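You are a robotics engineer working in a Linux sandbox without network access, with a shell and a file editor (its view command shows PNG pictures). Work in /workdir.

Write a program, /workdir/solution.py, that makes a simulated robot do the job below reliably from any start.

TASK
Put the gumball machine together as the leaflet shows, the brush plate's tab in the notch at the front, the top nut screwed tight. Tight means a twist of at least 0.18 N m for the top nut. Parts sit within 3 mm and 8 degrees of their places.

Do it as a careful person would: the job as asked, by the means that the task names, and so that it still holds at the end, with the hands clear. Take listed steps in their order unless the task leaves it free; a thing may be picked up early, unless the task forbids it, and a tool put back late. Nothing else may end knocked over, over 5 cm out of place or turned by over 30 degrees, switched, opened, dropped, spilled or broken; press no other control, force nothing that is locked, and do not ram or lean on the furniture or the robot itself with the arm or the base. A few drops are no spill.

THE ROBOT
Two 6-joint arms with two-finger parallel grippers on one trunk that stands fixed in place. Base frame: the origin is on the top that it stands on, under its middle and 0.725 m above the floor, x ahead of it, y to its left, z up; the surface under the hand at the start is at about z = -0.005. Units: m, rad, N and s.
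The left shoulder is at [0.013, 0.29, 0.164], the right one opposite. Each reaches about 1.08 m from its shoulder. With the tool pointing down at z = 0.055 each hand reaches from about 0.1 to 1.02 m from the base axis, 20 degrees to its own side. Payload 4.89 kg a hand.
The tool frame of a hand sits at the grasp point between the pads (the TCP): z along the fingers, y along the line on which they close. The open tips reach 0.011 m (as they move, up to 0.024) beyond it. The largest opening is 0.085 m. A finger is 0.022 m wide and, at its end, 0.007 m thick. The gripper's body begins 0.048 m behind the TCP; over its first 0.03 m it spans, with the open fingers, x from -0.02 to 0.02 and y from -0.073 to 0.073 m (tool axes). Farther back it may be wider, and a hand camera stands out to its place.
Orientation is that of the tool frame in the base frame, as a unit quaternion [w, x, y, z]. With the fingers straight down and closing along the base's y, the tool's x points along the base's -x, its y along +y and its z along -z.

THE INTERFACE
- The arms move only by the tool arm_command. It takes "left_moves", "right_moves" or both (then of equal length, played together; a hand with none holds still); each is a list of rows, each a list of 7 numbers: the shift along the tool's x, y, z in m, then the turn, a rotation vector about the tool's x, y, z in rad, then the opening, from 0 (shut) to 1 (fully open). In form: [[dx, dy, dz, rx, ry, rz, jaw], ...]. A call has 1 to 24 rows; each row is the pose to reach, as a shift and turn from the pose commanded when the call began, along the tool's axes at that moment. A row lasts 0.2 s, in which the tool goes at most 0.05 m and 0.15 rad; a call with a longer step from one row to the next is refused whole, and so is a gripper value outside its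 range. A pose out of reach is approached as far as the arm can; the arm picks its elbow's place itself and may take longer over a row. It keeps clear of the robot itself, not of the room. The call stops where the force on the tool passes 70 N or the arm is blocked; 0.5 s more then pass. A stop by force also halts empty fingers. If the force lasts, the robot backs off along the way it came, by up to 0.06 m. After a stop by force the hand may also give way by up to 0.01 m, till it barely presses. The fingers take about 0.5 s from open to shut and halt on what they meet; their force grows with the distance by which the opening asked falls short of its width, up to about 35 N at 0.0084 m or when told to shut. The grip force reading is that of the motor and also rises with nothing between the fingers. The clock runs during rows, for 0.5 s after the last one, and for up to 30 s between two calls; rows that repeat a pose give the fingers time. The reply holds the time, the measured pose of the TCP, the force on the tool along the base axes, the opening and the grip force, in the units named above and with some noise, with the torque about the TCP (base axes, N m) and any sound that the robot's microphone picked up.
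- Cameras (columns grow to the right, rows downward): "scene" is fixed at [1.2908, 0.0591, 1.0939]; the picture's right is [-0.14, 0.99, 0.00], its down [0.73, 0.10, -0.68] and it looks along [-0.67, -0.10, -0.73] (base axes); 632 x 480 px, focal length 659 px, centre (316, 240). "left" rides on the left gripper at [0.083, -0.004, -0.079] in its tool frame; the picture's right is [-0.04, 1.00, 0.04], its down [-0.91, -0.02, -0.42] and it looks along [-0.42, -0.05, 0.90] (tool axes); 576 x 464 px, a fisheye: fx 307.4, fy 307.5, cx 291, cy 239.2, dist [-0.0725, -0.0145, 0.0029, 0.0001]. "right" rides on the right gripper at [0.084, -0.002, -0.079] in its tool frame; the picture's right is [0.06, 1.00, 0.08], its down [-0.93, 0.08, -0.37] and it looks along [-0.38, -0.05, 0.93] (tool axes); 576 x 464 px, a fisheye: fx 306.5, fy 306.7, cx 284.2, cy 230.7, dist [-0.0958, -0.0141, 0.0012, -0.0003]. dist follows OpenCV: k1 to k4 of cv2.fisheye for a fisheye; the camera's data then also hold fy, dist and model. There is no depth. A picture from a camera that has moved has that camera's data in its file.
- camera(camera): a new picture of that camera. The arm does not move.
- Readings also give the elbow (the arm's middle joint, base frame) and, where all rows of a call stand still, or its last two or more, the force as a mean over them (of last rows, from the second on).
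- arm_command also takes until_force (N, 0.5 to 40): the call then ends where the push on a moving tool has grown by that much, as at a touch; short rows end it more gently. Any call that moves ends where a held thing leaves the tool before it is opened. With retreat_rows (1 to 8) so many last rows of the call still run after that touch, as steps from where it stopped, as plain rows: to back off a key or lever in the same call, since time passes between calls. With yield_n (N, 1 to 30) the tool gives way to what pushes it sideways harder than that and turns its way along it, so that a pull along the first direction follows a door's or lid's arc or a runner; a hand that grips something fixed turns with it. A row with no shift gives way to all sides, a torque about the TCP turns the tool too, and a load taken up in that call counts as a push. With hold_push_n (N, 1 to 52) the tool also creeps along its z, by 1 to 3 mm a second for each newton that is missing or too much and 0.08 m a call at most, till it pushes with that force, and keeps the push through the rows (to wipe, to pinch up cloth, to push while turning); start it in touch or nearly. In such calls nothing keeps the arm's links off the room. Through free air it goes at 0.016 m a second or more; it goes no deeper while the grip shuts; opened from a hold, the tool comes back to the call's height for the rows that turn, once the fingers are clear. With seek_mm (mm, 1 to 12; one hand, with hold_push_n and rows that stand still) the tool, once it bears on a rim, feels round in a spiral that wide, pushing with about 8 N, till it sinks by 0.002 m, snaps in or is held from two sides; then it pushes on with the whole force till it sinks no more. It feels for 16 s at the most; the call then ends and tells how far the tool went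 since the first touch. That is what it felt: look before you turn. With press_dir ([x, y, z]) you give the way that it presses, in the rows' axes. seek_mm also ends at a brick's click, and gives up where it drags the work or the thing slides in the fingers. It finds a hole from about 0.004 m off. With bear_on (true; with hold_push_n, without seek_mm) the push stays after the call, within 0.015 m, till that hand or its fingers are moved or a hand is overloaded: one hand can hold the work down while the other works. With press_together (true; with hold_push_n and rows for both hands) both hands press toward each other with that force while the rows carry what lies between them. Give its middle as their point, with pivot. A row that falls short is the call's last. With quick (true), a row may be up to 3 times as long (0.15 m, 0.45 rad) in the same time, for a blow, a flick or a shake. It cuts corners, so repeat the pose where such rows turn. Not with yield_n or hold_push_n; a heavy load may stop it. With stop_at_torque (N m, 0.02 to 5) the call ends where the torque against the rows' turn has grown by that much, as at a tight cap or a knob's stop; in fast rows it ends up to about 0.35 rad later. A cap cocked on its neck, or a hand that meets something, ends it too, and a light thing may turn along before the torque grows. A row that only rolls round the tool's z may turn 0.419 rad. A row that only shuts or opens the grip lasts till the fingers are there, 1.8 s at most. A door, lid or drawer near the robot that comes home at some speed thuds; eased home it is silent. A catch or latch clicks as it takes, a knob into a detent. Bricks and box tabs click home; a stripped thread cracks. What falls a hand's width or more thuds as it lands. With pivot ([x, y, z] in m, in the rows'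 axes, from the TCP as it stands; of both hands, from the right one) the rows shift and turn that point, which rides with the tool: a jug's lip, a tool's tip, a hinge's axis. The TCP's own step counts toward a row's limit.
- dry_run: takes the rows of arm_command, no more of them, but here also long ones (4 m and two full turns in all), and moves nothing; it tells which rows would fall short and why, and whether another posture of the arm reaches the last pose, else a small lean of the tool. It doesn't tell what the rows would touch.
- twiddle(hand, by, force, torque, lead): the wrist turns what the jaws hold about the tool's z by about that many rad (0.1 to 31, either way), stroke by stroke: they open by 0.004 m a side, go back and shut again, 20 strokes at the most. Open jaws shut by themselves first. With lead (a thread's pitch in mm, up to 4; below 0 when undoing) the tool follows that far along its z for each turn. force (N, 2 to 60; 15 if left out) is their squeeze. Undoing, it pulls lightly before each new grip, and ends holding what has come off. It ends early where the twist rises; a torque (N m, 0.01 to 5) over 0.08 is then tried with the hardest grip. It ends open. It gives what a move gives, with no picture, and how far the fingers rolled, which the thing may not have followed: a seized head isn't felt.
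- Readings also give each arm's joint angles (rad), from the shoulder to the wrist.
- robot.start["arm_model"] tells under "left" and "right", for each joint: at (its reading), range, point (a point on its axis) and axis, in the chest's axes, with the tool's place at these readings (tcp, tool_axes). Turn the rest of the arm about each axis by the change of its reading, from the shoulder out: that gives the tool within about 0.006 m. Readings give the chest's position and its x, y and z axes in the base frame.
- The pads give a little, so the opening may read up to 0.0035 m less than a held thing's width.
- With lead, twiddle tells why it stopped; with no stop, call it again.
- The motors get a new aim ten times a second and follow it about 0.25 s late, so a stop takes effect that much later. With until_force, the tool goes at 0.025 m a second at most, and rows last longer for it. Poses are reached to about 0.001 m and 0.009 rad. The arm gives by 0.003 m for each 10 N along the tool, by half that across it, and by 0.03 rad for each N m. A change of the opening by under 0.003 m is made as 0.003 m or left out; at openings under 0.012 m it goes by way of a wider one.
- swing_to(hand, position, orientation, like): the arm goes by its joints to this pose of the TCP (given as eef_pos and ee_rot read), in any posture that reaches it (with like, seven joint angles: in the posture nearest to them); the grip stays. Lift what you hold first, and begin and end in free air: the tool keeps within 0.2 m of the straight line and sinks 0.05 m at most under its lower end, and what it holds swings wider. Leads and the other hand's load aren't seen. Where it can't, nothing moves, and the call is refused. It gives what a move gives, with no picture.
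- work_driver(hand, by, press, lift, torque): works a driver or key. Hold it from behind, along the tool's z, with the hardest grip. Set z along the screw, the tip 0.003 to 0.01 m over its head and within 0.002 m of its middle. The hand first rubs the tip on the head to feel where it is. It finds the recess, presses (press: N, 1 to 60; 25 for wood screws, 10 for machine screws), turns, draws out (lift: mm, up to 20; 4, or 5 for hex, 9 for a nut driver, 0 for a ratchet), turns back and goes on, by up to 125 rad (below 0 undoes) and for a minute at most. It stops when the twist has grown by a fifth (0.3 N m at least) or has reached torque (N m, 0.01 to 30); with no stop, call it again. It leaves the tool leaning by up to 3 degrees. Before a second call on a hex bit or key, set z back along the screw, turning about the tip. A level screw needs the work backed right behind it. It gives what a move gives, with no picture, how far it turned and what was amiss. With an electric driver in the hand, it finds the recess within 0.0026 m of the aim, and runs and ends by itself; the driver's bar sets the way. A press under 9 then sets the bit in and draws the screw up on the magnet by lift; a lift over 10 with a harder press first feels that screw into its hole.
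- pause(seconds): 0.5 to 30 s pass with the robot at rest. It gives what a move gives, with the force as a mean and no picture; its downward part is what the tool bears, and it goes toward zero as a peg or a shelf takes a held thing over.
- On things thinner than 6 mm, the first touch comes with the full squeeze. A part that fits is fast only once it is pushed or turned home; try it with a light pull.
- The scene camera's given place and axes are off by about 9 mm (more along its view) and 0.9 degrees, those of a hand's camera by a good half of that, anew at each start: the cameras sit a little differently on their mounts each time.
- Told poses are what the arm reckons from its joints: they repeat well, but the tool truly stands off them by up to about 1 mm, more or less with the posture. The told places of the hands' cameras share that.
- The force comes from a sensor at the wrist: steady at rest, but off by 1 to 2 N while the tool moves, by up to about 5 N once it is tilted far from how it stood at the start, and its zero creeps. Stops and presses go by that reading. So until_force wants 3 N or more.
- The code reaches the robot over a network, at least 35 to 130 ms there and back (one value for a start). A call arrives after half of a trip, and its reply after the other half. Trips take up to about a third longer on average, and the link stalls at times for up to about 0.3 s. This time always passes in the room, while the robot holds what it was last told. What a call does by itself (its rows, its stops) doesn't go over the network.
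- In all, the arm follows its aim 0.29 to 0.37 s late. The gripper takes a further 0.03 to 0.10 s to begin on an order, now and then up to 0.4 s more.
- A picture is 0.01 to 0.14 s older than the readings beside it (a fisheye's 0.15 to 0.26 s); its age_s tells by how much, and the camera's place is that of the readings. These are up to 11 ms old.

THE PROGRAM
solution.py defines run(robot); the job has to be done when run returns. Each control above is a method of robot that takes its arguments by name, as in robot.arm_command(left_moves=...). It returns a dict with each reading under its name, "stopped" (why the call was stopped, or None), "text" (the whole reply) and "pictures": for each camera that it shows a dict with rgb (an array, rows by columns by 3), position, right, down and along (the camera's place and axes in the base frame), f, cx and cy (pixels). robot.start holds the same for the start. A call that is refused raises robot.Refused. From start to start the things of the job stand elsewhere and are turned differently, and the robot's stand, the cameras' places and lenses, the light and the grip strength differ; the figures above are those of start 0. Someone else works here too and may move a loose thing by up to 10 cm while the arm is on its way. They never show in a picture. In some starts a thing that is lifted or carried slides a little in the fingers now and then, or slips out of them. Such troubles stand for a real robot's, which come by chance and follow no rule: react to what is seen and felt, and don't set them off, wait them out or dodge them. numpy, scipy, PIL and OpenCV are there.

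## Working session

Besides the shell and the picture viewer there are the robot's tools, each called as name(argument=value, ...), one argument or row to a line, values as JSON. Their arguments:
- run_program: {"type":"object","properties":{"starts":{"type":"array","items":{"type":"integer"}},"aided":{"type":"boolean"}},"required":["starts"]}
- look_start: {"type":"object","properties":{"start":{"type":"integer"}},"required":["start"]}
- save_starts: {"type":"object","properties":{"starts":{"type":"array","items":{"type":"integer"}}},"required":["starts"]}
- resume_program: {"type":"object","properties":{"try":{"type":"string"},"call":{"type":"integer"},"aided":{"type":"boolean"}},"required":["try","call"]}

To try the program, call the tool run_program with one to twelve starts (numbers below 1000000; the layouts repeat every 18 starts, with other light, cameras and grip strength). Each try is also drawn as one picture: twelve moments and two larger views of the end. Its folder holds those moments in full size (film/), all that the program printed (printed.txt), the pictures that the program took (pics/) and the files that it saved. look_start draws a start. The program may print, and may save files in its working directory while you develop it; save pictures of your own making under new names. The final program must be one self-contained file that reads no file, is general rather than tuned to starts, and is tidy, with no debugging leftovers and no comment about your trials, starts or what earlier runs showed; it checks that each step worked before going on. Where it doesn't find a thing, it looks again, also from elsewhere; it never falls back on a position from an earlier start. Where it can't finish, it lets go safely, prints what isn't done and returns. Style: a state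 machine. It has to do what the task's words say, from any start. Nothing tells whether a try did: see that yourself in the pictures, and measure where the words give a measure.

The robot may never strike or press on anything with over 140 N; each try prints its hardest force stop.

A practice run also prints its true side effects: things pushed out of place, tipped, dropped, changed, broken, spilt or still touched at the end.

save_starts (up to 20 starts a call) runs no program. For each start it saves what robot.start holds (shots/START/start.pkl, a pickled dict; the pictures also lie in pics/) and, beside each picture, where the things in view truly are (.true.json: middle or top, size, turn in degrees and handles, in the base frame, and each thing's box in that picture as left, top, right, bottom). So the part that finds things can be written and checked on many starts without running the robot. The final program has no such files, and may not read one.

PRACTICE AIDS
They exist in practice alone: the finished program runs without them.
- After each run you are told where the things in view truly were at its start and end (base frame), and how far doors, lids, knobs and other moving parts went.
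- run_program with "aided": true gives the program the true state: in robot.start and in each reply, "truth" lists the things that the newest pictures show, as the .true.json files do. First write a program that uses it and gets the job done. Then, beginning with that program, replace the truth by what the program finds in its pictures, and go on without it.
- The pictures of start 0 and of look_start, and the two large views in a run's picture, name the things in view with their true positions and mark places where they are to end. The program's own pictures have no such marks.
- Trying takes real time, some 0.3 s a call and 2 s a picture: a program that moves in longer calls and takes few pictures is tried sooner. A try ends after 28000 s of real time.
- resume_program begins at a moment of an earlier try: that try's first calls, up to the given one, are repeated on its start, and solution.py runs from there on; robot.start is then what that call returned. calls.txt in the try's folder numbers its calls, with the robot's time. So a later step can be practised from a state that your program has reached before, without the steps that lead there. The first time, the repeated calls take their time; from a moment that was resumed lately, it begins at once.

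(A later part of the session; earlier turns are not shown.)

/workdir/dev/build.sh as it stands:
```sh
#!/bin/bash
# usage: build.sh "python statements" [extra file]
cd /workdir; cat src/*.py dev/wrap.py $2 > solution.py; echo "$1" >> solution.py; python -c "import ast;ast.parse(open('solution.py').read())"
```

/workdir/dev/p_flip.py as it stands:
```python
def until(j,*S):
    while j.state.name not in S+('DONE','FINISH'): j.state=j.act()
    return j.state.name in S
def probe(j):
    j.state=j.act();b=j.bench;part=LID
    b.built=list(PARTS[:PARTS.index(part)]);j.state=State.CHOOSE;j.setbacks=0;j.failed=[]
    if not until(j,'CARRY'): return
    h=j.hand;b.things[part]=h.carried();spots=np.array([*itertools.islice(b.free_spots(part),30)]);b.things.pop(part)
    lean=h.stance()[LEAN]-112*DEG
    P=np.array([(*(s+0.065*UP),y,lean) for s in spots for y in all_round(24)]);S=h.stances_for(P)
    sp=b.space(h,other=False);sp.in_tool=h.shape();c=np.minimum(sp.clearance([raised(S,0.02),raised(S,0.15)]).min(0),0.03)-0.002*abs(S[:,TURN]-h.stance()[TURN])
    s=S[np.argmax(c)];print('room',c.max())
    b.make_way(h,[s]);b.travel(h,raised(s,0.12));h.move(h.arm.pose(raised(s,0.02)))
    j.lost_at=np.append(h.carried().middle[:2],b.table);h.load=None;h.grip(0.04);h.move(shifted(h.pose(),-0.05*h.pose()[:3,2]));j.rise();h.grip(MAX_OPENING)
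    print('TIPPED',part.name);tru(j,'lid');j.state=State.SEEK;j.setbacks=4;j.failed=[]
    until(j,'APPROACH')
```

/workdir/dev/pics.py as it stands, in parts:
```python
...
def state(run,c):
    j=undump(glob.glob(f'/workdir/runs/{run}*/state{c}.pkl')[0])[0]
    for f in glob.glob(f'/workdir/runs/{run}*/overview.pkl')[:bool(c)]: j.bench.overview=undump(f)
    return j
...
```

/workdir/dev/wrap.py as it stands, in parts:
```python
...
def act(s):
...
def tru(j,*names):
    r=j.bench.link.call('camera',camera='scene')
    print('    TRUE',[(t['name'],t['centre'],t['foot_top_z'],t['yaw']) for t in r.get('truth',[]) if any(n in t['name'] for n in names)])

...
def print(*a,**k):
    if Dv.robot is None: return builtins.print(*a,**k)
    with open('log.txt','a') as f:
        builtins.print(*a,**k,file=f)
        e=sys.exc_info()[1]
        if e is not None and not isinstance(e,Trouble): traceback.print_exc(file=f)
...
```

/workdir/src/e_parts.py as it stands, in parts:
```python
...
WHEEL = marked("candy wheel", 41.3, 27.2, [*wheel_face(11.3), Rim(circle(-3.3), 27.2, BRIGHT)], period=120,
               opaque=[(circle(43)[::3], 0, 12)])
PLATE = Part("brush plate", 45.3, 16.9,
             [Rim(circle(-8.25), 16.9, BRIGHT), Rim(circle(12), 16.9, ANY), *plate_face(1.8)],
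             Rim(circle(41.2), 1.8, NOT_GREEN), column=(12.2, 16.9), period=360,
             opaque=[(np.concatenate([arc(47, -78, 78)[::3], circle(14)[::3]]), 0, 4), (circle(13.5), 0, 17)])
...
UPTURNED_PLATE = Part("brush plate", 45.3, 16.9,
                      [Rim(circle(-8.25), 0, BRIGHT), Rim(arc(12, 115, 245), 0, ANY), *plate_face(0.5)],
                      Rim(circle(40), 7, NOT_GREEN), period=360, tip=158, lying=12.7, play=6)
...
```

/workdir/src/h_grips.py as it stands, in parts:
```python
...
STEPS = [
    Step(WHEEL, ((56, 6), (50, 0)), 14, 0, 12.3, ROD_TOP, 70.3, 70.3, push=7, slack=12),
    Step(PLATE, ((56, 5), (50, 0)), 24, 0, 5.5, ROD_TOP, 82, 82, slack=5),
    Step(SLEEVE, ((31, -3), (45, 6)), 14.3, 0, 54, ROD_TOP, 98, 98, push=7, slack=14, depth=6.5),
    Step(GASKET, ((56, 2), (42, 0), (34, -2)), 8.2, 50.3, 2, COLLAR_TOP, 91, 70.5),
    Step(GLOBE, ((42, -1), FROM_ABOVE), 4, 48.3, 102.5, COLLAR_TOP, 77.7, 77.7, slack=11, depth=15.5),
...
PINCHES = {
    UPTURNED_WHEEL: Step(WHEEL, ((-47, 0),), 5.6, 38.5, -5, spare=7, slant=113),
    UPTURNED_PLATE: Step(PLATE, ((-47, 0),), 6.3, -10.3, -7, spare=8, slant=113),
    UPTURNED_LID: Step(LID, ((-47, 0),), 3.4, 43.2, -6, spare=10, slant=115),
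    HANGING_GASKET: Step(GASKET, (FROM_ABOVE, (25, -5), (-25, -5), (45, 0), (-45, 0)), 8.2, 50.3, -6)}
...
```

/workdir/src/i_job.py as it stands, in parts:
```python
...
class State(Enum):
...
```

View /tmp/v.png

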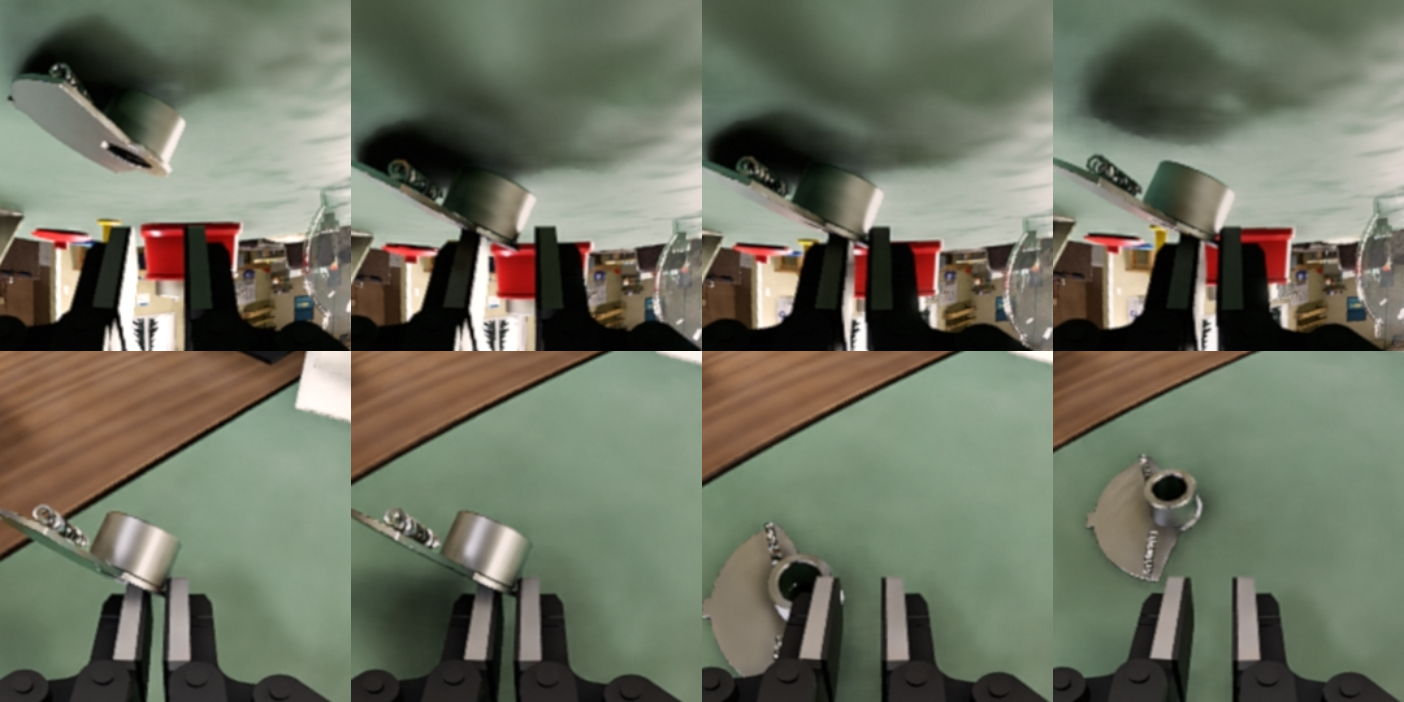

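```bash
cd /workdir && cat > dev/touch.py <<'E'
import sys,glob,re
for pre in sys.argv[1:]:
    T={n:[] for n in range(7)}
    for f in sorted(glob.glob(f'/workdir/runs/{pre}*/log.txt')):
        c=[0]*7;st=None
        for l in open(f):
            m=re.match(r'\[.*\] (\d) (\w+)',l)
            if m: n,st=int(m[1]),m[2]
            elif st=='LOWER' and 'feel True' in l: c[n]+=1
        for n in range(7): T[n].append(c[n])
    print(pre)
    for n,name in enumerate('wheel plate sleeve gasket globe lid nut'.split()): print('  %-7s'%name,' '.join('%3d'%x for x in T[n]))
E
python dev/touch.py 064 066; sed 's/part=LID/part=PLATE/;s/tru(j,.lid.)/tru(j,"brush")/' dev/p_flip.py > dev/p_flip2.py; dev/build.sh "" dev/p_flip2.py
```

```text
064
  wheel    10   1   2   4  16   1   4   8   1   1   2   1
  plate    15   1   1   1   3   1   1  14  41   1   1   1
  sleeve    1   1   2   1   1   1   1   2   1   1   1   1
  gasket    1   1   1   0   1   1   1   1   1   1   1   1
  globe     1   7   1   0   1   0   1  21   1   1   1   1
  lid       1   1   1   0   1   0   1   1   1   1   1   1
  nut      34   1  65   0   5   0   1   4   5   4   1   1
066
  wheel     1   7   2   1   1   4   1   1   3   1   2   4
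  plate     1   1   1   1   1   1   1   1   0   1   2   1
  sleeve    1   1   1   1   1   1   1   1   0   7   1   1
  gasket    1   1   1   1   1   1   1   1   0   1   1   1
  globe     1   7   1   1  29   1   7   1   0   1   1  12
  lid       1   1   1   1   1   1   5   1   0   1   1   1
  nut       1   1   4   1  25   1   6   1   0   1   1  11
```

run_program(
  starts=[520,521,523,524],
  aided=true,
)

```text
start 520: the program ran to its end; ended at 190 s after 77 calls; force stops 0; side effects: none; picture: runs/069_start520/film.png
truly, at the start (base frame, m): candy wheel middle [0.376, -0.098, 0.009], turned -7.0 degrees; brush plate middle [0.398, 0.164, 0.004], turned 96.0 degrees; rod sleeve middle [0.367, -0.206, 0.035], turned 161.0 degrees; gasket middle [0.037, -0.227, 0.0], turned -45.0 degrees; globe middle [0.446, 0.365, 0.052], turned 10.0 degrees; gumball machine lid middle [0.136, -0.067, 0.011], turned -130.0 degrees; top nut middle [0.294, 0.284, 0.008], turned -19.0 degrees; scrap tray middle [0.608, 0.502, 0.009], turned 51.0 degrees; thumb nut middle [0.492, 0.564, 0.009], turned -38.0 degrees; thumb nut middle [0.533, 0.607, 0.009], turned -83.0 degrees; thumb nut middle [0.571, 0.662, 0.009], turned -35.0 degrees; gumball machine base middle [0.275, 0.063, 0.108], turned 24.0 degrees
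truly, at the end (base frame, m): candy wheel middle [0.376, -0.098, 0.009], turned -7.0 degrees; brush plate middle [0.702, 0.076, 0.004], turned -54.0 degrees; rod sleeve middle [0.367, -0.206, 0.035], turned 161.0 degrees; gasket middle [0.037, -0.227, 0.0], turned -45.0 degrees; globe middle [0.446, 0.365, 0.052], turned 10.0 degrees; gumball machine lid middle [0.136, -0.067, 0.011], turned -130.0 degrees; top nut middle [0.294, 0.284, 0.008], turned -19.0 degrees; gumball machine base middle [0.275, 0.063, 0.108], turned 24.0 degrees; thumb nut middle [0.492, 0.564, 0.009], turned -38.0 degrees; scrap tray middle [0.608, 0.502, 0.009], turned 51.0 degrees

start 521: the program ran to its end; ended at 910 s after 215 calls; force stops 0; side effects: none; picture: runs/069_start521/film.png
truly, at the start (base frame, m): candy wheel middle [0.595, -0.124, 0.01], turned 39.0 degrees; brush plate middle [0.726, -0.482, 0.005], turned 22.0 degrees; rod sleeve middle [0.789, -0.344, 0.037], turned -48.0 degrees; gasket middle [0.581, -0.643, 0.0], turned 141.0 degrees; globe middle [0.738, 0.021, 0.055], turned 100.0 degrees; gumball machine lid middle [0.563, -0.411, 0.012], turned -4.0 degrees; top nut middle [0.47, -0.192, 0.008], turned 87.0 degrees; leaflet middle [0.3, -0.435, 0.121], turned 93.0 degrees; gumball machine base middle [0.616, -0.273, 0.112], turned 140.0 degrees; thumb nut middle [0.509, 0.271, 0.01], turned -10.0 degrees; thumb nut middle [0.507, 0.326, 0.01], turned -59.0 degrees
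truly, at the end (base frame, m): candy wheel middle [0.602, -0.126, 0.01], turned 39.0 degrees; brush plate middle [0.549, -0.094, 0.012], turned 59.0 degrees; rod sleeve middle [0.789, -0.344, 0.037], turned -48.0 degrees; gasket middle [0.581, -0.643, 0.0], turned 141.0 degrees; globe middle [0.738, 0.021, 0.055], turned 100.0 degrees; gumball machine lid middle [0.563, -0.411, 0.012], turned -4.0 degrees; top nut middle [0.47, -0.192, 0.008], turned 87.0 degrees; gumball machine base middle [0.616, -0.273, 0.112], turned 140.0 degrees; thumb nut middle [0.509, 0.271, 0.01], turned -10.0 degrees; leaflet middle [0.3, -0.435, 0.121], turned 93.0 degrees

start 523: the program ran to its end; ended at 363 s after 159 calls; force stops 0; side effects: none; picture: runs/069_start523/film.png
truly, at the start (base frame, m): candy wheel middle [0.226, -0.279, 0.009], turned 146.0 degrees; brush plate middle [0.273, -0.051, 0.004], turned 157.0 degrees; rod sleeve middle [0.496, -0.221, 0.037], turned 144.0 degrees; gasket middle [0.762, -0.349, -0.001], turned 98.0 degrees; globe middle [0.175, 0.133, 0.056], turned 65.0 degrees; gumball machine lid middle [0.462, -0.427, 0.011], turned 150.0 degrees; top nut middle [0.147, -0.052, 0.007], turned 162.0 degrees; leaflet middle [0.338, -0.6, 0.118], turned 130.0 degrees; gumball machine base middle [0.345, -0.166, 0.116], turned 121.0 degrees
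truly, at the end (base frame, m): candy wheel middle [0.226, -0.279, 0.009], turned 146.0 degrees; brush plate middle [0.38, 0.04, 0.004], turned 168.0 degrees; rod sleeve middle [0.496, -0.221, 0.037], turned 144.0 degrees; gasket middle [0.762, -0.349, -0.001], turned 98.0 degrees; globe middle [0.175, 0.133, 0.056], turned 65.0 degrees; gumball machine lid middle [0.462, -0.427, 0.011], turned 150.0 degrees; top nut middle [0.147, -0.052, 0.007], turned 162.0 degrees; gumball machine base middle [0.345, -0.166, 0.116], turned 121.0 degrees
Traceback (most recent call last):
  File "solution.py", line 2528, in run
    try: (probe if 'probe' in globals() else Job.run)(Dv.job)
         ~~~~~~~~~~~~~~~~~~~~~~~~~~~~~~~~~~~~~~~~~~~~^^^^^^^^
  File "solution.py", line 2605, in probe
    b.make_way(h,[s]);b.travel(h,raised(s,0.12));h.move(h.arm.pose(raised(s,0.02)))
                      ~~~~~~~~^^^^^^^^^^^^^^^^^^
  File "solution.py", line 1436, in travel
    hand.follow(path)
    ~~~~~~~~~~~^^^^^^
  File "solution.py", line 2572, in follow
    return _follow(s,path,*a)
  File "solution.py", line 508, in follow
    self.play(poses + poses[-1:])
    ~~~~~~~~~^^^^^^^^^^^^^^^^^^^^
  File "solution.py", line 467, in play
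    raise Trouble(f"the {self.load.part.name} slipped out of the fingers")
<run_path>.Trouble: the brush plate slipped out of the fingers

start 524: the program ran to its end; ended at 194 s after 77 calls; force stops 0; side effects: none; picture: runs/069_start524/film.png
truly, at the start (base frame, m): candy wheel middle [0.556, -0.26, 0.014], turned 133.0 degrees; brush plate middle [0.311, -0.02, 0.008], turned -138.0 degrees; rod sleeve middle [0.516, -0.037, 0.043], turned -104.0 degrees; gasket middle [0.782, -0.4, 0.003], turned 8.0 degrees; globe middle [0.165, 0.069, 0.062], turned -151.0 degrees; gumball machine lid middle [0.503, -0.401, 0.016], turned 33.0 degrees; top nut middle [0.267, -0.283, 0.012], turned -42.0 degrees; leaflet middle [0.361, -0.572, 0.131], turned 146.0 degrees; gumball machine base middle [0.381, -0.187, 0.124], turned 163.0 degrees
truly, at the end (base frame, m): candy wheel middle [0.556, -0.26, 0.014], turned 133.0 degrees; brush plate middle [0.755, -0.247, 0.008], turned 85.0 degrees; rod sleeve middle [0.516, -0.037, 0.043], turned -104.0 degrees; gasket middle [0.782, -0.4, 0.003], turned 8.0 degrees; globe middle [0.165, 0.069, 0.062], turned -151.0 degrees; gumball machine lid middle [0.503, -0.401, 0.016], turned 33.0 degrees; top nut middle [0.267, -0.283, 0.012], turned -42.0 degrees; gumball machine base middle [0.381, -0.187, 0.124], turned 163.0 degrees; scrap tray middle [-0.028, 0.179, 0.011], turned 139.0 degrees; leaflet middle [0.361, -0.572, 0.131], turned 146.0 degrees
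```

```bash
cd /workdir && for d in runs/069*; do echo == $d; sed -n '/TIPPED/,$p' $d/log.txt | cut -c1-170 | grep -v "False$\|fit base\|grip " | head -30; done
```

```text
== runs/069_start520
TIPPED brush plate
    TRUE [('brush plate', [0.702, 0.076, 0.004], [-0.004, 0.013], -54.0)]
[call 59 t 141 real 163] 1 SEEK
    find brush plate pic 21 ('0.86', 0.0, array([0.716 , 0.0862, 0.0052]), array([0., 0., 1.]), 'true-est [-1. -1. -1.] tall +0 yaw 1')
    find brush plate pic 21 ('0.86', 0.0, array([0.716 , 0.0862, 0.0052]), array([0., 0., 1.]), 'true-est [-1. -1. -1.] tall +0 yaw 1')
    find brush plate pic 23 ('0.84', 0.0, array([0.7143, 0.086 , 0.0052]), array([0., 0., 1.]), 'true-est [ 1. -1. -1.] tall +0 yaw 1')
[call 71 t 178 real 201] 1 CHOOSE
[call 71 t 178 real 202] 1 SIGHT
== runs/069_start521
TIPPED brush plate
    TRUE [('brush plate', [0.549, -0.094, 0.012], [-0.004, 0.028], 59.0)]
[call 81 t 190 real 220] 1 SEEK
SEEK: not found: brush plate
[call 125 t 423 real 522] 1 RECOVER
[call 125 t 423 real 522] 1 SEEK
    find brush plate pic 43 ('0.54', 0.0, array([ 0.5357, -0.0842,  0.0046]), array([0., 0., 1.]), 'true-est [-1. -1.  7.] tall +15 yaw 0')
    find brush plate pic 43 ('0.54', 0.0, array([ 0.5357, -0.0842,  0.0046]), array([0., 0., 1.]), 'true-est [-1. -1.  7.] tall +15 yaw 0')
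SEEK: not found: brush plate
[call 167 t 653 real 815] 1 RECOVER
[call 167 t 653 real 815] 1 SEEK
    find brush plate pic 62 ('0.57', 0.0, array([ 0.5346, -0.0862,  0.0046]), array([0., 0., 1.]), 'true-est [-0.  0.  7.] tall +15 yaw -2')
    find brush plate pic 62 ('0.57', 0.0, array([ 0.5346, -0.0862,  0.0046]), array([0., 0., 1.]), 'true-est [-0.  0.  7.] tall +15 yaw -2')
SEEK: not found: brush plate
== runs/069_start523
== runs/069_start524
TIPPED brush plate
    TRUE [('brush plate', [0.755, -0.247, 0.008], [-0.001, 0.018], 85.0)]
[call 59 t 146 real 173] 1 SEEK
    find brush plate pic 22 ('0.77', 0.0, array([ 0.7379, -0.2459,  0.0078]), array([0., 0., 1.]), 'true-est [-1.  0.  0.] tall +0 yaw -0')
    find brush plate pic 24 ('0.84', 0.0, array([ 0.7383, -0.2466,  0.0078]), array([0., 0., 1.]), 'true-est [-1.  1.  0.] tall +0 yaw -0')
[call 71 t 182 real 212] 1 CHOOSE
[call 71 t 182 real 212] 1 SIGHT
```

```bash
cd /workdir && cat > dev/p_flip2.py <<'E'
def until(j,*S):
    while j.state.name not in S+('DONE','FINISH'): j.state=j.act()
    return j.state.name in S
def probe(j):
    j.state=j.act();b=j.bench
    b.built=[WHEEL];j.state=State.CHOOSE;j.state=j.act()
    for k in range(2):
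        j.setbacks=j.attempts=0;j.failed=[]
        PINCHES[PLATE]=replace(PINCHES[UPTURNED_PLATE],aside=-8.85,low=-6);STEPS.append(PINCHES[PLATE]);j.state=State.PINCH
        if not until(j,'SEEK'): return
        del PINCHES[PLATE]
        print('TIPPED');tru(j,'brush');j.setbacks=4;j.failed=[]
        if not until(j,'APPROACH','SIGHT'): return
E
dev/build.sh "" dev/p_flip2.py; for s in 504 511 501; do sed -n '/4 CHOOSE/,/5 CHOOSE/p' runs/066_start$s/log.txt | grep -v "^\[\|route" | cut -c1-130 | awk '/feel/{printf "%s %s %s%s%s%s; ",substr($2,1,1),$4,$6,$7,$8,$9;next}{print}'; done; sed -n '/6 CHOOSE/,$p' runs/066_start504/log.txt | grep -v "route" | cut -c1-130 | awk '/feel/{printf "%s %s; ",substr($2,1,1),$4;next}{print}' | tail -42
```

```text
    grip right (42, -1) -1 yaws 60 375 room 81 
    fit base pic 67 agree 0.66 seen 1.79 shift [-0.  -0.9  0.5] yaw 0.7 true-est [-0.  0.  0.] tall -1 yaw -0
    fit globe pic 68 agree 0.92 seen 0.82 shift [-0.5 -0.2  0. ] yaw 0.0 true-est [-0.  0. -0.] tall -0
    fit globe pic 69 agree 0.68 seen 0.79 shift [0.2 0.  0. ] yaw 0.0 true-est [-0.  0. -0.] tall -0
    fit globe pic 70 agree 0.42 seen 0.60 shift [-0.3  0.7  0. ] yaw 0.0 true-est [-0.  0.  2.] tall +5
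    hold pic 71 agree 0.41 free 0.46 slide [0.2 0.4 0.1] turn [-0.1  0.1 -0.1] true-est [1. 0. 1.] tall +7
    hold pic 72 agree 0.58 free 0.58 slide [-0.2  0.5  0.7] turn [ 0.6 -0.2  0.5] true-est [1. 1. 2.] tall +6
    fit base pic 72 agree 0.00 seen 0.00 shift [0. 0. 0.] yaw 0.0 true-est [-0.  0.  1.] tall -1 yaw -0
    hold pic 73 agree 0.48 free 0.50 slide [-0.1  0.1  0.1] turn [ 0.1 -0.   0.1] true-est [1. 1. 3.] tall +10
    hold pic 74 agree 0.45 free 0.47 slide [-0.4  0.4 -0.1] turn [0.2 0.6 0.1] true-est [ 2. -0.  3.] tall +9
T 92.9 [-0.10.1.6]; T 92.9 [-0.20.1.9]; T 93.3 [0.1-0.41.9]; T 93.2 [-0.20.2.]; T 93.1 [0.20.11.6]; T 93.1 [-0.4-0.11.8]; T 92.7 [-0.4-0.11.7]; T 93.4 [-0.4-0.21.9]; T 93.2 [0.30.1.4]; T 93.4 [0.4-0.11.8]; T 93.2 [0.20.12.]; T 93.1 [-0.30.21.9]; T 92.9 [0.0.51.5]; T 92.9 [0.4-0.52.5]; T 92.2 [-0.10.60.3]; T 93.0 [0.60.32.4]; T 92.8 [0.1-1.1.8]; T 92.8 [-0.10.22.2]; T 93.2 [0.4-0.11.1]; T 92.8 [0.-0.12.7]; T 93.0 [0.2-0.71.5]; T 93.0 [0.2-0.21.9]; T 93.3 [-0.6-0.61.9]; T 93.0 [-0.2-0.72.]; T 92.9 [0.50.12.3]; T 93.0 [0.-0.22.; T 92.9 [0.3-0.61.7]; T 92.7 [0.3-0.11.9]; T 78.1 [0.1-0.12.2];     fit base pic 77 agree 0.76 seen 2.97 shift [-0.3  0.4 -0. ] yaw -0.4 true-est [ 0. -0.  1.] tall -1 yaw 0
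    sits True globe pic 77 agree 0.52 seen 2.8 off [0.6 0.4 0. ] tilt 0.0 yaw -0.0 true-est [1. 0. 0.] tall +1
    grip right (42, -1) -1 yaws 338 345 room 94 
    fit base pic 77 agree 0.65 seen 2.00 shift [ 0.8 -1.3  0.9] yaw 0.0 true-est [-0.  2. -1.] tall -1 yaw 0
    fit globe pic 78 agree 0.69 seen 0.85 shift [ 0.7 -0.6  0. ] yaw 0.0 true-est [-1.  1. -1.] tall -1
    fit globe pic 79 agree 0.58 seen 0.86 shift [ 0.3 -0.2  0. ] yaw 0.0 true-est [-1.  1. -1.] tall -1
    fit globe pic 80 agree 0.57 seen 0.61 shift [ 1.5 -0.7  0. ] yaw 0.0 true-est [-1.  1. -0.] tall +3
    hold pic 81 agree 0.62 free 0.66 slide [-0.  -0.9 -0.9] turn [-0.6 -0.2 -0.5] true-est [-1.  2. -0.] tall +5
    SLID pic 82 agree 0.42 free 0.55 slide [-1.2 -0.9 -1.5] turn [-0.3 -0.1 -0.3] true-est [-2.  2. -4.] tall +6
    fit base pic 82 agree 0.75 seen 0.49 shift [0.4 0.4 0. ] yaw 0.7 true-est [-0.  1. -1.] tall -1 yaw -1
    hold pic 83 agree 0.38 free 0.53 slide [ 0.1 -0.4  0.2] turn [0.1 0.1 0.1] true-est [-2.  3. -4.] tall +1
    hold pic 84 agree 0.27 free 0.37 slide [-1.1 -0.  -1. ] turn [-0.  -0.9 -0. ] true-est [-3.  4. -4.] tall +1
T 96.5 [0.30.71.1]; T 96.5 [-0.50.51.5]; T 96.4 [-0.5-0.11.9]; T 96.4 [0.40.21.3]; T 96.0 [-1.60.42.2]; T 82.3 [1.3-0.70.2]; T 82.5 [0.30.10.3]; T 82.3 [-0.3-0.41.3]; T 82.5 [1.10.1.6]; T 82.6 [0.80.51.7]; T 82.6 [-0.40.2-0.8]; T 82.2 [0.5-1.21.5];     fit base pic 87 agree 0.72 seen 2.97 shift [ 0.3  0.3 -0. ] yaw -0.0 true-est [-0.  1. -1.] tall -1 yaw 0
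    sits True globe pic 87 agree 0.48 seen 2.8 off [-0.5  0.2 -0.8] tilt 0.0 yaw 0.0 true-est [-1.  2. -1.] tall -1
    grip left (42, -1) -1 yaws 315 375 room 87 
    fit base pic 84 agree 0.81 seen 2.00 shift [-0.  -0.3  1.3] yaw 0.6 true-est [ 0. -0. -3.] tall -1 yaw 0
    fit globe pic 85 agree 0.67 seen 0.88 shift [-0.2 -1.1  0. ] yaw 0.0 true-est [-0.  1. -1.] tall -0
    fit globe pic 86 agree 0.73 seen 0.88 shift [0.2 0.4 0. ] yaw 0.0 true-est [-0.  0. -1.] tall -0
    fit globe pic 87 agree 0.54 seen 0.64 shift [ 0.6 -0.5  0. ] yaw 0.0 true-est [-0. -0. -0.] tall +2
    hold pic 88 agree 0.54 free 0.58 slide [ 0.2 -0.3 -0.2] turn [-0.2 -0.4 -0.2] true-est [-1.  0. -1.] tall +4
    hold pic 89 agree 0.41 free 0.45 slide [ 0.8  0.4 -0. ] turn [-0.5  0.2 -0.4] true-est [ 2. -0. -3.] tall +5
    fit base pic 89 agree 0.83 seen 0.35 shift [ 0.3 -0.4  0. ] yaw -0.5 true-est [ 0.  0. -1.] tall -1 yaw 0
    hold pic 90 agree 0.32 free 0.36 slide [-0.1  0.1 -0.3] turn [-0.2  0.2 -0.1] true-est [ 1. -1. -4.] tall +1
    SLID pic 91 agree 0.37 free 0.42 slide [-1.1 -0.2 -1.6] turn [-0.3  0.8 -0.3] true-est [ 0. -1. -4.] tall +2
T 81.4 [-1.40.30.]; T 81.6 [0.0.40.2]; T 80.7 [0.50.22.1]; T 81.0 [0.9-1.21.5]; T 80.9 [0.70.20.]; T 80.9 [0.0.0.5]; T 80.7 [0.60.22.2];     fit base pic 94 agree 0.82 seen 2.99 shift [0.4 0.1 0.1] yaw -0.2 true-est [ 0. -0. -1.] tall -1 yaw 0
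    sits True globe pic 94 agree 0.50 seen 2.9 off [ 0.4 -1.1 -0.2] tilt 0.0 yaw -0.0 true-est [-0. -1. -0.] tall -0
[call 378 t 718 real 1076] 6 SET_DOWN
    hold pic 95 agree 0.95 free 1.00 slide [0.5 0.  0.6] turn [ 0. -0.  0.] true-est [ 1.  1. -0.] tall +1
T 0.3; [call 387 t 742 real 1101] 6 CHOOSE
    grip left (0, -11) 0 yaws -83 -68 room 36 
[call 387 t 742 real 1101] 6 SIGHT
    fit lid pic 98 agree 0.84 seen 2.00 shift [ 1.2 -0.4 -0. ] yaw 0.0 true-est [-0. -0.  1.] tall -1
[call 395 t 756 real 1114] 6 APPROACH
    fit top nut pic 99 agree 0.81 seen 1.00 shift [0.6 0.7 0. ] yaw 0.0 true-est [1. 0. 0.] tall -0
    fit top nut pic 100 agree 0.50 seen 1.00 shift [ 0.1 -0.6  0. ] yaw 0.0 true-est [0. 1. 0.] tall -0
[call 400 t 766 real 1122] 6 GRASP
    fit top nut pic 101 agree 0.84 seen 0.73 shift [-0.4  0.5  0. ] yaw 0.0 true-est [-0.  0.  0.] tall -0
    hold pic 102 agree 0.75 free 1.00 slide [-0.6  0.2 -0. ] turn [-0.  0.  0.] true-est [-0.  1.  1.] tall -0
[call 408 t 775 real 1130] 6 CARRY
[call 410 t 784 real 1140] 6 AIM
    hold pic 103 agree 0.79 free 0.90 slide [-0.1 -0.2  0. ] turn [-0.  0. -0.] true-est [-1.  1.  1.] tall -0
    fit lid pic 103 agree 0.96 seen 0.77 shift [ 0.1 -0.   0. ] yaw 0.0 true-est [-0. -0.  1.] tall -1
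    SLID pic 104 agree 0.84 free 0.95 slide [ 3.2  0.1 -3.2] turn [-0.1  1.1  0.1] true-est [ 0. -2. -3.] tall -0
[call 413 t 786 real 1143] 6 LOWER
    hold pic 105 agree 0.92 free 0.95 slide [ 0.5  0.2 -0. ] turn [0. 0. 0.] true-est [ 1. -2. -3.] tall -0
T 229.8; T 229.8; T 229.8; T 229.6; T 229.6; T 229.5; T 229.5; T 229.4; T 229.5; T 229.5; T 229.1; T 229.4; T 229.5; T 229.3; T 229.2; T 229.1; T 229.1; T 229.1; T 229.2; T 229.2; T 229.1; T 228.4; T 225.6; [call 461 t 846 real 1252] 6 SCREW
F 230.1; SCREW: the top nut did not catch its thread
[call 464 t 857 real 1288] 6 RETRY
[call 465 t 858 real 1289] 6 SIGHT
    fit lid pic 108 agree 0.76 seen 2.00 shift [-0.3  0.3  0.4] yaw 0.0 true-est [-0. -1.  0.] tall -1
[call 470 t 864 real 1297] 6 AIM
    SLID pic 109 agree 0.82 free 0.86 slide [-4.5  0.1  4.5] turn [0.8 8.3 0.2] true-est [ 2. -1.  2.] tall +3
    fit lid pic 109 agree 0.73 seen 1.00 shift [0.2 0.1 0. ] yaw 0.0 true-est [-0. -1.  1.] tall -1
    SLID pic 110 agree 0.62 free 0.71 slide [-0.1 -0.2  0. ] turn [-1.3 -2.5  0.2] true-est [-1.  2.  1.] tall +1
[call 473 t 870 real 1304] 6 LOWER
    SLID pic 111 agree 0.74 free 0.81 slide [ 1.6  0.2 -1.5] turn [ 0.8  0.4 -0.1] true-est [-0.  0.  0.] tall +2
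T 224.8; T 222.1; [call 479 t 878 real 1317] 6 SCREW
T 221.3; [call 484 t 891 real 1356] 6 TIGHTEN
    twiddle 0.28 14.992 None
    twiddle 0.28 14.992 None
    twiddle 0.28 2.443 the twist at the wrist rose to the torque asked for
    twiddle 0.28 2.985 the twist at the wrist rose to the torque asked for
[call 495 t 1070 real 1735] 6 INSPECT
    fit lid pic 114 agree 0.98 seen 2.03 shift [ 0.4 -0.4 -0.1] yaw 0.0 true-est [-0. -0.  1.] tall -1
    sits True top nut pic 114 agree 0.50 seen 3.0 off [-0.5 -0.7 -0. ] tilt 0.0 yaw -0.0 true-est [-0.  1.  0.] tall -0
[call 501 t 1076 real 1742] 6 NEXT
[call 501 t 1076 real 1742] 7 FINISH
the gumball machine is put together
```

run_program(
  starts=[520,524,526],
  aided=true,
)

```text
start 520: the program ran to its end; ended at 490 s after 180 calls; force stops 0; side effects: none; picture: runs/070_start520/film.png
truly, at the start (base frame, m): candy wheel middle [0.376, -0.098, 0.009], turned -7.0 degrees; brush plate middle [0.398, 0.164, 0.004], turned 96.0 degrees; rod sleeve middle [0.367, -0.206, 0.035], turned 161.0 degrees; gasket middle [0.037, -0.227, 0.0], turned -45.0 degrees; globe middle [0.446, 0.365, 0.052], turned 10.0 degrees; gumball machine lid middle [0.136, -0.067, 0.011], turned -130.0 degrees; top nut middle [0.294, 0.284, 0.008], turned -19.0 degrees; scrap tray middle [0.608, 0.502, 0.009], turned 51.0 degrees; thumb nut middle [0.492, 0.564, 0.009], turned -38.0 degrees; thumb nut middle [0.533, 0.607, 0.009], turned -83.0 degrees; thumb nut middle [0.571, 0.662, 0.009], turned -35.0 degrees; gumball machine base middle [0.275, 0.063, 0.108], turned 24.0 degrees
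truly, at the end (base frame, m): candy wheel middle [0.376, -0.098, 0.009], turned -7.0 degrees; brush plate middle [0.698, 0.356, 0.004], turned -74.0 degrees; rod sleeve middle [0.367, -0.206, 0.035], turned 161.0 degrees; gasket middle [0.037, -0.227, 0.0], turned -45.0 degrees; globe middle [0.446, 0.365, 0.052], turned 10.0 degrees; gumball machine lid middle [0.136, -0.067, 0.011], turned -130.0 degrees; top nut middle [0.294, 0.284, 0.008], turned -19.0 degrees; scrap tray middle [0.608, 0.503, 0.009], turned 51.0 degrees; thumb nut middle [0.492, 0.564, 0.009], turned -38.0 degrees; thumb nut middle [0.533, 0.607, 0.009], turned -83.0 degrees; thumb nut middle [0.571, 0.662, 0.009], turned -35.0 degrees; clamp plate middle [0.647, 0.735, 0.003], turned 50.0 degrees

start 524: the program ran to its end; ended at 430 s after 140 calls; force stops 0; side effects: none; picture: runs/070_start524/film.png
truly, at the start (base frame, m): candy wheel middle [0.556, -0.26, 0.014], turned 133.0 degrees; brush plate middle [0.311, -0.02, 0.008], turned -138.0 degrees; rod sleeve middle [0.516, -0.037, 0.043], turned -104.0 degrees; gasket middle [0.782, -0.4, 0.003], turned 8.0 degrees; globe middle [0.165, 0.069, 0.062], turned -151.0 degrees; gumball machine lid middle [0.503, -0.401, 0.016], turned 33.0 degrees; top nut middle [0.267, -0.283, 0.012], turned -42.0 degrees; leaflet middle [0.361, -0.572, 0.131], turned 146.0 degrees; gumball machine base middle [0.381, -0.187, 0.124], turned 163.0 degrees
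truly, at the end (base frame, m): candy wheel middle [0.556, -0.26, 0.014], turned 133.0 degrees; brush plate middle [0.352, 0.134, 0.008], turned -19.0 degrees; rod sleeve middle [0.516, -0.037, 0.043], turned -104.0 degrees; gasket middle [0.782, -0.4, 0.003], turned 8.0 degrees; globe middle [0.165, 0.069, 0.062], turned -151.0 degrees; gumball machine lid middle [0.503, -0.401, 0.016], turned 33.0 degrees; top nut middle [0.267, -0.283, 0.012], turned -42.0 degrees; gumball machine base middle [0.381, -0.187, 0.124], turned 163.0 degrees; scrap tray middle [-0.028, 0.179, 0.011], turned 139.0 degrees; thumb nut middle [-0.123, 0.045, 0.013], turned 24.0 degrees; thumb nut middle [-0.166, 0.089, 0.013], turned 58.0 degrees

start 526: the program ran to its end; ended at 202 s after 75 calls; force stops 0; side effects: none; picture: runs/070_start526/film.png
truly, at the start (base frame, m): candy wheel middle [0.716, -0.394, 0.008], turned -66.0 degrees; brush plate middle [0.785, -0.167, 0.003], turned -48.0 degrees; rod sleeve middle [0.495, -0.259, 0.036], turned -133.0 degrees; gasket middle [0.699, -0.649, -0.002], turned 154.0 degrees; globe middle [0.542, 0.045, 0.054], turned -3.0 degrees; gumball machine lid middle [0.555, -0.48, 0.01], turned -31.0 degrees; top nut middle [0.689, -0.059, 0.006], turned 88.0 degrees; gumball machine base middle [0.63, -0.251, 0.113], turned 41.0 degrees; thumb nut middle [0.503, 0.286, 0.007], turned -40.0 degrees; thumb nut middle [0.529, 0.345, 0.007], turned -26.0 degrees; scrap tray middle [0.707, 0.275, 0.007], turned 116.0 degrees; thumb nut middle [0.513, 0.419, 0.007], turned -40.0 degrees
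truly, at the end (base frame, m): candy wheel middle [0.716, -0.394, 0.008], turned -66.0 degrees; brush plate middle [0.785, -0.167, 0.003], turned -48.0 degrees; rod sleeve middle [0.495, -0.259, 0.036], turned -133.0 degrees; gasket middle [0.699, -0.649, -0.002], turned 154.0 degrees; globe middle [0.542, 0.045, 0.054], turned -3.0 degrees; gumball machine lid middle [0.555, -0.48, 0.01], turned -31.0 degrees; top nut middle [0.689, -0.059, 0.006], turned 88.0 degrees; gumball machine base middle [0.63, -0.252, 0.113], turned 42.0 degrees; scrap tray middle [0.707, 0.275, 0.007], turned 116.0 degrees
```

```bash
cd /workdir && for d in runs/070*; do echo == $d; sed -n '/TIPPED/,$p' $d/log.txt | cut -c1-170 | grep -v "False$\|fit base\|grip \|route\|CHOOSE" | uniq | head -40; done
```

```text
== runs/070_start520
TIPPED
    TRUE [('brush plate', [0.541, 0.15, 0.002], [-0.017, 0.021], -65.0)]
[call 50 t 140 real 163] 1 SEEK
    find brush plate pic 15 ('0.78', 158, array([0.5273, 0.1453, 0.0094]), array([-0.3398, -0.1578, -0.9272]), 'true-est [-0. -2. -1.] tall +21 yaw -180')
    find brush plate pic 17 ('0.71', 158, array([0.5277, 0.1449, 0.0094]), array([-0.3392, -0.1589, -0.9272]), 'true-est [-0. -1. -1.] tall +21 yaw 180')
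[call 62 t 169 real 198] 1 PINCH
    feel False h 33.4 df [0.3 0.  0.7]
[call 71 t 192 real 218] 1 TOPPLE
    feel True h 34.7 df [-0.3  0.1 -0.5]
    feel False h 29.7 df [0.3 0.2 0.3]
[call 80 t 220 real 251] 1 SEEK
    find brush plate pic 20 ('0.75', 0.0, array([0.5366, 0.1611, 0.0052]), array([0., 0., 1.]), 'true-est [-1. -0. -1.] tall +0 yaw 1')
    find brush plate pic 22 ('0.78', 0.0, array([0.5368, 0.1613, 0.0052]), array([0., 0., 1.]), 'true-est [-1. -1. -1.] tall +0 yaw 1')
[call 94 t 253 real 287] 1 PINCH
    feel False h 27.3 df [-0.6  0.4  0. ]
[call 101 t 269 real 302] 1 TOPPLE
    feel True h 37.5 df [ 0.6 -0.1 -0.1]
    feel False h 26.4 df [-0.6  0.3  0. ]
TIPPED
    TRUE [('brush plate', [0.507, 0.142, 0.002], [-0.017, 0.021], 144.0)]
[call 111 t 300 real 340] 1 SEEK
    find brush plate pic 25 ('0.83', 158, array([0.5159, 0.1544, 0.0094]), array([ 0.2191,  0.3038, -0.9272]), 'true-est [-0. -0. -1.] tall +21 yaw 180')
    find brush plate pic 27 ('0.75', 158, array([0.5156, 0.1542, 0.0094]), array([ 0.22  ,  0.3032, -0.9272]), 'true-est [ 0.  0. -1.] tall +21 yaw 180')
[call 123 t 330 real 372] 1 PINCH
    feel False h 33.9 df [-0.8  0.6 -0.4]
[call 132 t 354 real 393] 1 TOPPLE
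    ! 133 heard: thud
    ! 133 stopped in row 10 (right hand): the held thing left the tool; the commanded pose is now the measured one
TOPPLE: the brush plate slipped out of the fingers
[call 133 t 357 real 396] 1 RECOVER
[call 139 t 373 real 410] 1 SEEK
    find brush plate pic 29 ('0.85', 158, array([0.665 , 0.36  , 0.0094]), array([ 0.2138,  0.3076, -0.9272]), 'true-est [-1. -2. -1.] tall +21 yaw 180')
    find brush plate pic 31 ('0.64', 158, array([0.663 , 0.3583, 0.0094]), array([ 0.2145,  0.3071, -0.9272]), 'true-est [ 1.  0. -1.] tall +21 yaw 180')
[call 153 t 414 real 450] 1 PINCH
    feel False h 33.3 df [-0.2  0.5 -0.3]
[call 160 t 431 real 465] 1 TOPPLE
    feel True h 37.1 df [ 0.2 -0.4  0.9]
    feel False h 31.4 df [ 0.6 -0.1 -0.7]
[call 169 t 459 real 496] 1 SEEK
    find brush plate pic 34 ('0.73', 0.0, array([0.7119, 0.3611, 0.0052]), array([0., 0., 1.]), 'true-est [ 2. -1. -1.] tall +0 yaw 0')
== runs/070_start524
TIPPED
    TRUE [('brush plate', [0.354, 0.127, 0.006], [-0.016, 0.027], 165.0)]
[call 47 t 141 real 169] 1 SEEK
    find brush plate pic 15 ('0.67', 158, array([0.358 , 0.1423, 0.0121]), array([ 0.0963,  0.362 , -0.9272]), 'true-est [0. 1. 1.] tall +24 yaw 180')
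    find brush plate pic 17 ('0.65', 158, array([0.3587, 0.142 , 0.0121]), array([ 0.0986,  0.3614, -0.9272]), 'true-est [-0.  1.  1.] tall +24 yaw -180')
[call 59 t 176 real 216] 1 PINCH
    feel False h 32.0 df [-0.1 -0.1  0.6]
[call 68 t 202 real 239] 1 TOPPLE
    feel True h 35.5 df [ 0.3  0.  -0.4]
    feel False h 31.1 df [-0.6 -0.1  0.2]
[call 77 t 231 real 274] 1 SEEK
    find brush plate pic 19 ('0.88', 0.0, array([0.3621, 0.1441, 0.0074]), array([0., 0., 1.]), 'true-est [-0.  1.  1.] tall +0 yaw 1')
    find brush plate pic 21 ('0.82', 0.0, array([0.3622, 0.1439, 0.0074]), array([0., 0., 1.]), 'true-est [-0.  1.  1.] tall +0 yaw 1')
[call 87 t 266 real 316] 1 PINCH
    feel False h 25.9 df [0.7 0.6 1.6]
[call 94 t 285 real 334] 1 TOPPLE
    feel True h 23.3 df [-0.2 -0.4  1.4]
    feel False h 13.3 df [-0.2  0.1  0. ]
TIPPED
    TRUE [('brush plate', [0.353, 0.126, 0.006], [-0.016, 0.027], 163.0)]
[call 104 t 315 real 371] 1 SEEK
    find brush plate pic 23 ('0.83', 158, array([0.3591, 0.1394, 0.0121]), array([ 0.1161,  0.3562, -0.9272]), 'true-est [-1.  3.  1.] tall +24 yaw -179')
    find brush plate pic 25 ('0.71', 158, array([0.3584, 0.1405, 0.0121]), array([ 0.1136,  0.357 , -0.9272]), 'true-est [-0.  2.  1.] tall +24 yaw -179')
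[call 114 t 348 real 413] 1 PINCH
    feel False h 32.0 df [-0.2  0.3  0.2]
[call 121 t 368 real 430] 1 TOPPLE
    feel True h 35.2 df [ 0.2  0.4 -0.5]
    feel False h 30.2 df [-0.5 -0.1  0.1]
[call 130 t 396 real 461] 1 SEEK
    find brush plate pic 27 ('0.89', 0.0, array([0.3589, 0.1495, 0.0074]), array([0., 0., 1.]), 'true-est [-1.  2.  1.] tall +0 yaw 1')
    find brush plate pic 29 ('0.83', 0.0, array([0.3585, 0.1492, 0.0074]), array([0., 0., 1.]), 'true-est [-0.  2.  1.] tall +0 yaw 1')
== runs/070_start526
TIPPED
    TRUE [('brush plate', [0.785, -0.167, 0.003], [-0.006, 0.012], -48.0)]
[call 43 t 115 real 131] 1 SEEK
    find brush plate pic 14 ('0.76', 0.0, array([ 0.7969, -0.1569,  0.0032]), array([0., 0., 1.]), 'true-est [ 1.  1. -0.] tall +0 yaw 0')
    find brush plate pic 16 ('0.86', 0.0, array([ 0.7973, -0.1561,  0.0032]), array([0., 0., 1.]), 'true-est [ 1.  1. -0.] tall +0 yaw -1')
[call 54 t 150 real 173] 1 PINCH
PINCH: stopped in row 4 (right hand): the arm was blocked; the commanded pose is now the measured one
[call 58 t 161 real 186] 1 RECOVER
TIPPED
    TRUE [('brush plate', [0.785, -0.167, 0.003], [-0.006, 0.012], -48.0)]
[call 64 t 167 real 192] 1 SEEK
    find brush plate pic 18 ('0.76', 0.0, array([ 0.7968, -0.1565,  0.0032]), array([0., 0., 1.]), 'true-est [ 1.  1. -0.] tall +0 yaw -1')
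    find brush plate pic 20 ('0.88', 0.0, array([ 0.7973, -0.1562,  0.0032]), array([0., 0., 1.]), 'true-est [ 0.  1. -0.] tall +0 yaw -1')
```

```bash
cd /workdir && ls src dev bak && wc -l src/*.py && ls runs | tail -20
```

```text
bak:
solution_062.py
src_041
src_043
src_045
src_046
src_046pre
src_062
src_064

dev:
brief.sh
build.sh
cam0.py
dims.py
ed.py
fall.sh
harness.py
mini.py
mktruth.py
mont.py
off.py
p_fall.py
p_flip.py
p_flip2.py
p_over.py
p_watch.py
pics.py
probe_around.py
seg.sh
short.sh
t_find.py
t_hold.py
t_holds.py
t_insp.py
t_leaf.py
t_none.py
t_nut.py
t_nut2.py
t_nut3.py
t_plan.py
t_plate2.py
t_press.py
t_relay.py
t_right.py
t_route.py
t_up.py
touch.py
truth.json
unused.py
wrap.py

src:
a_head.py
b_plan.py
c_hand.py
d_view.py
e_parts.py
f_find.py
g_bench.py
h_grips.py
i_job.py
   103 src/a_head.py
   287 src/b_plan.py
   131 src/c_hand.py
   289 src/d_view.py
   356 src/e_parts.py
   214 src/f_find.py
   280 src/g_bench.py
   249 src/h_grips.py
   555 src/i_job.py
  2464 total
066_start501
066_start502
066_start503
066_start504
066_start505
066_start506
066_start507
066_start508
066_start509
066_start510
066_start511
067_start508
068_start508
069_start520
069_start521
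069_start523
069_start524
070_start520
070_start524
070_start526
```

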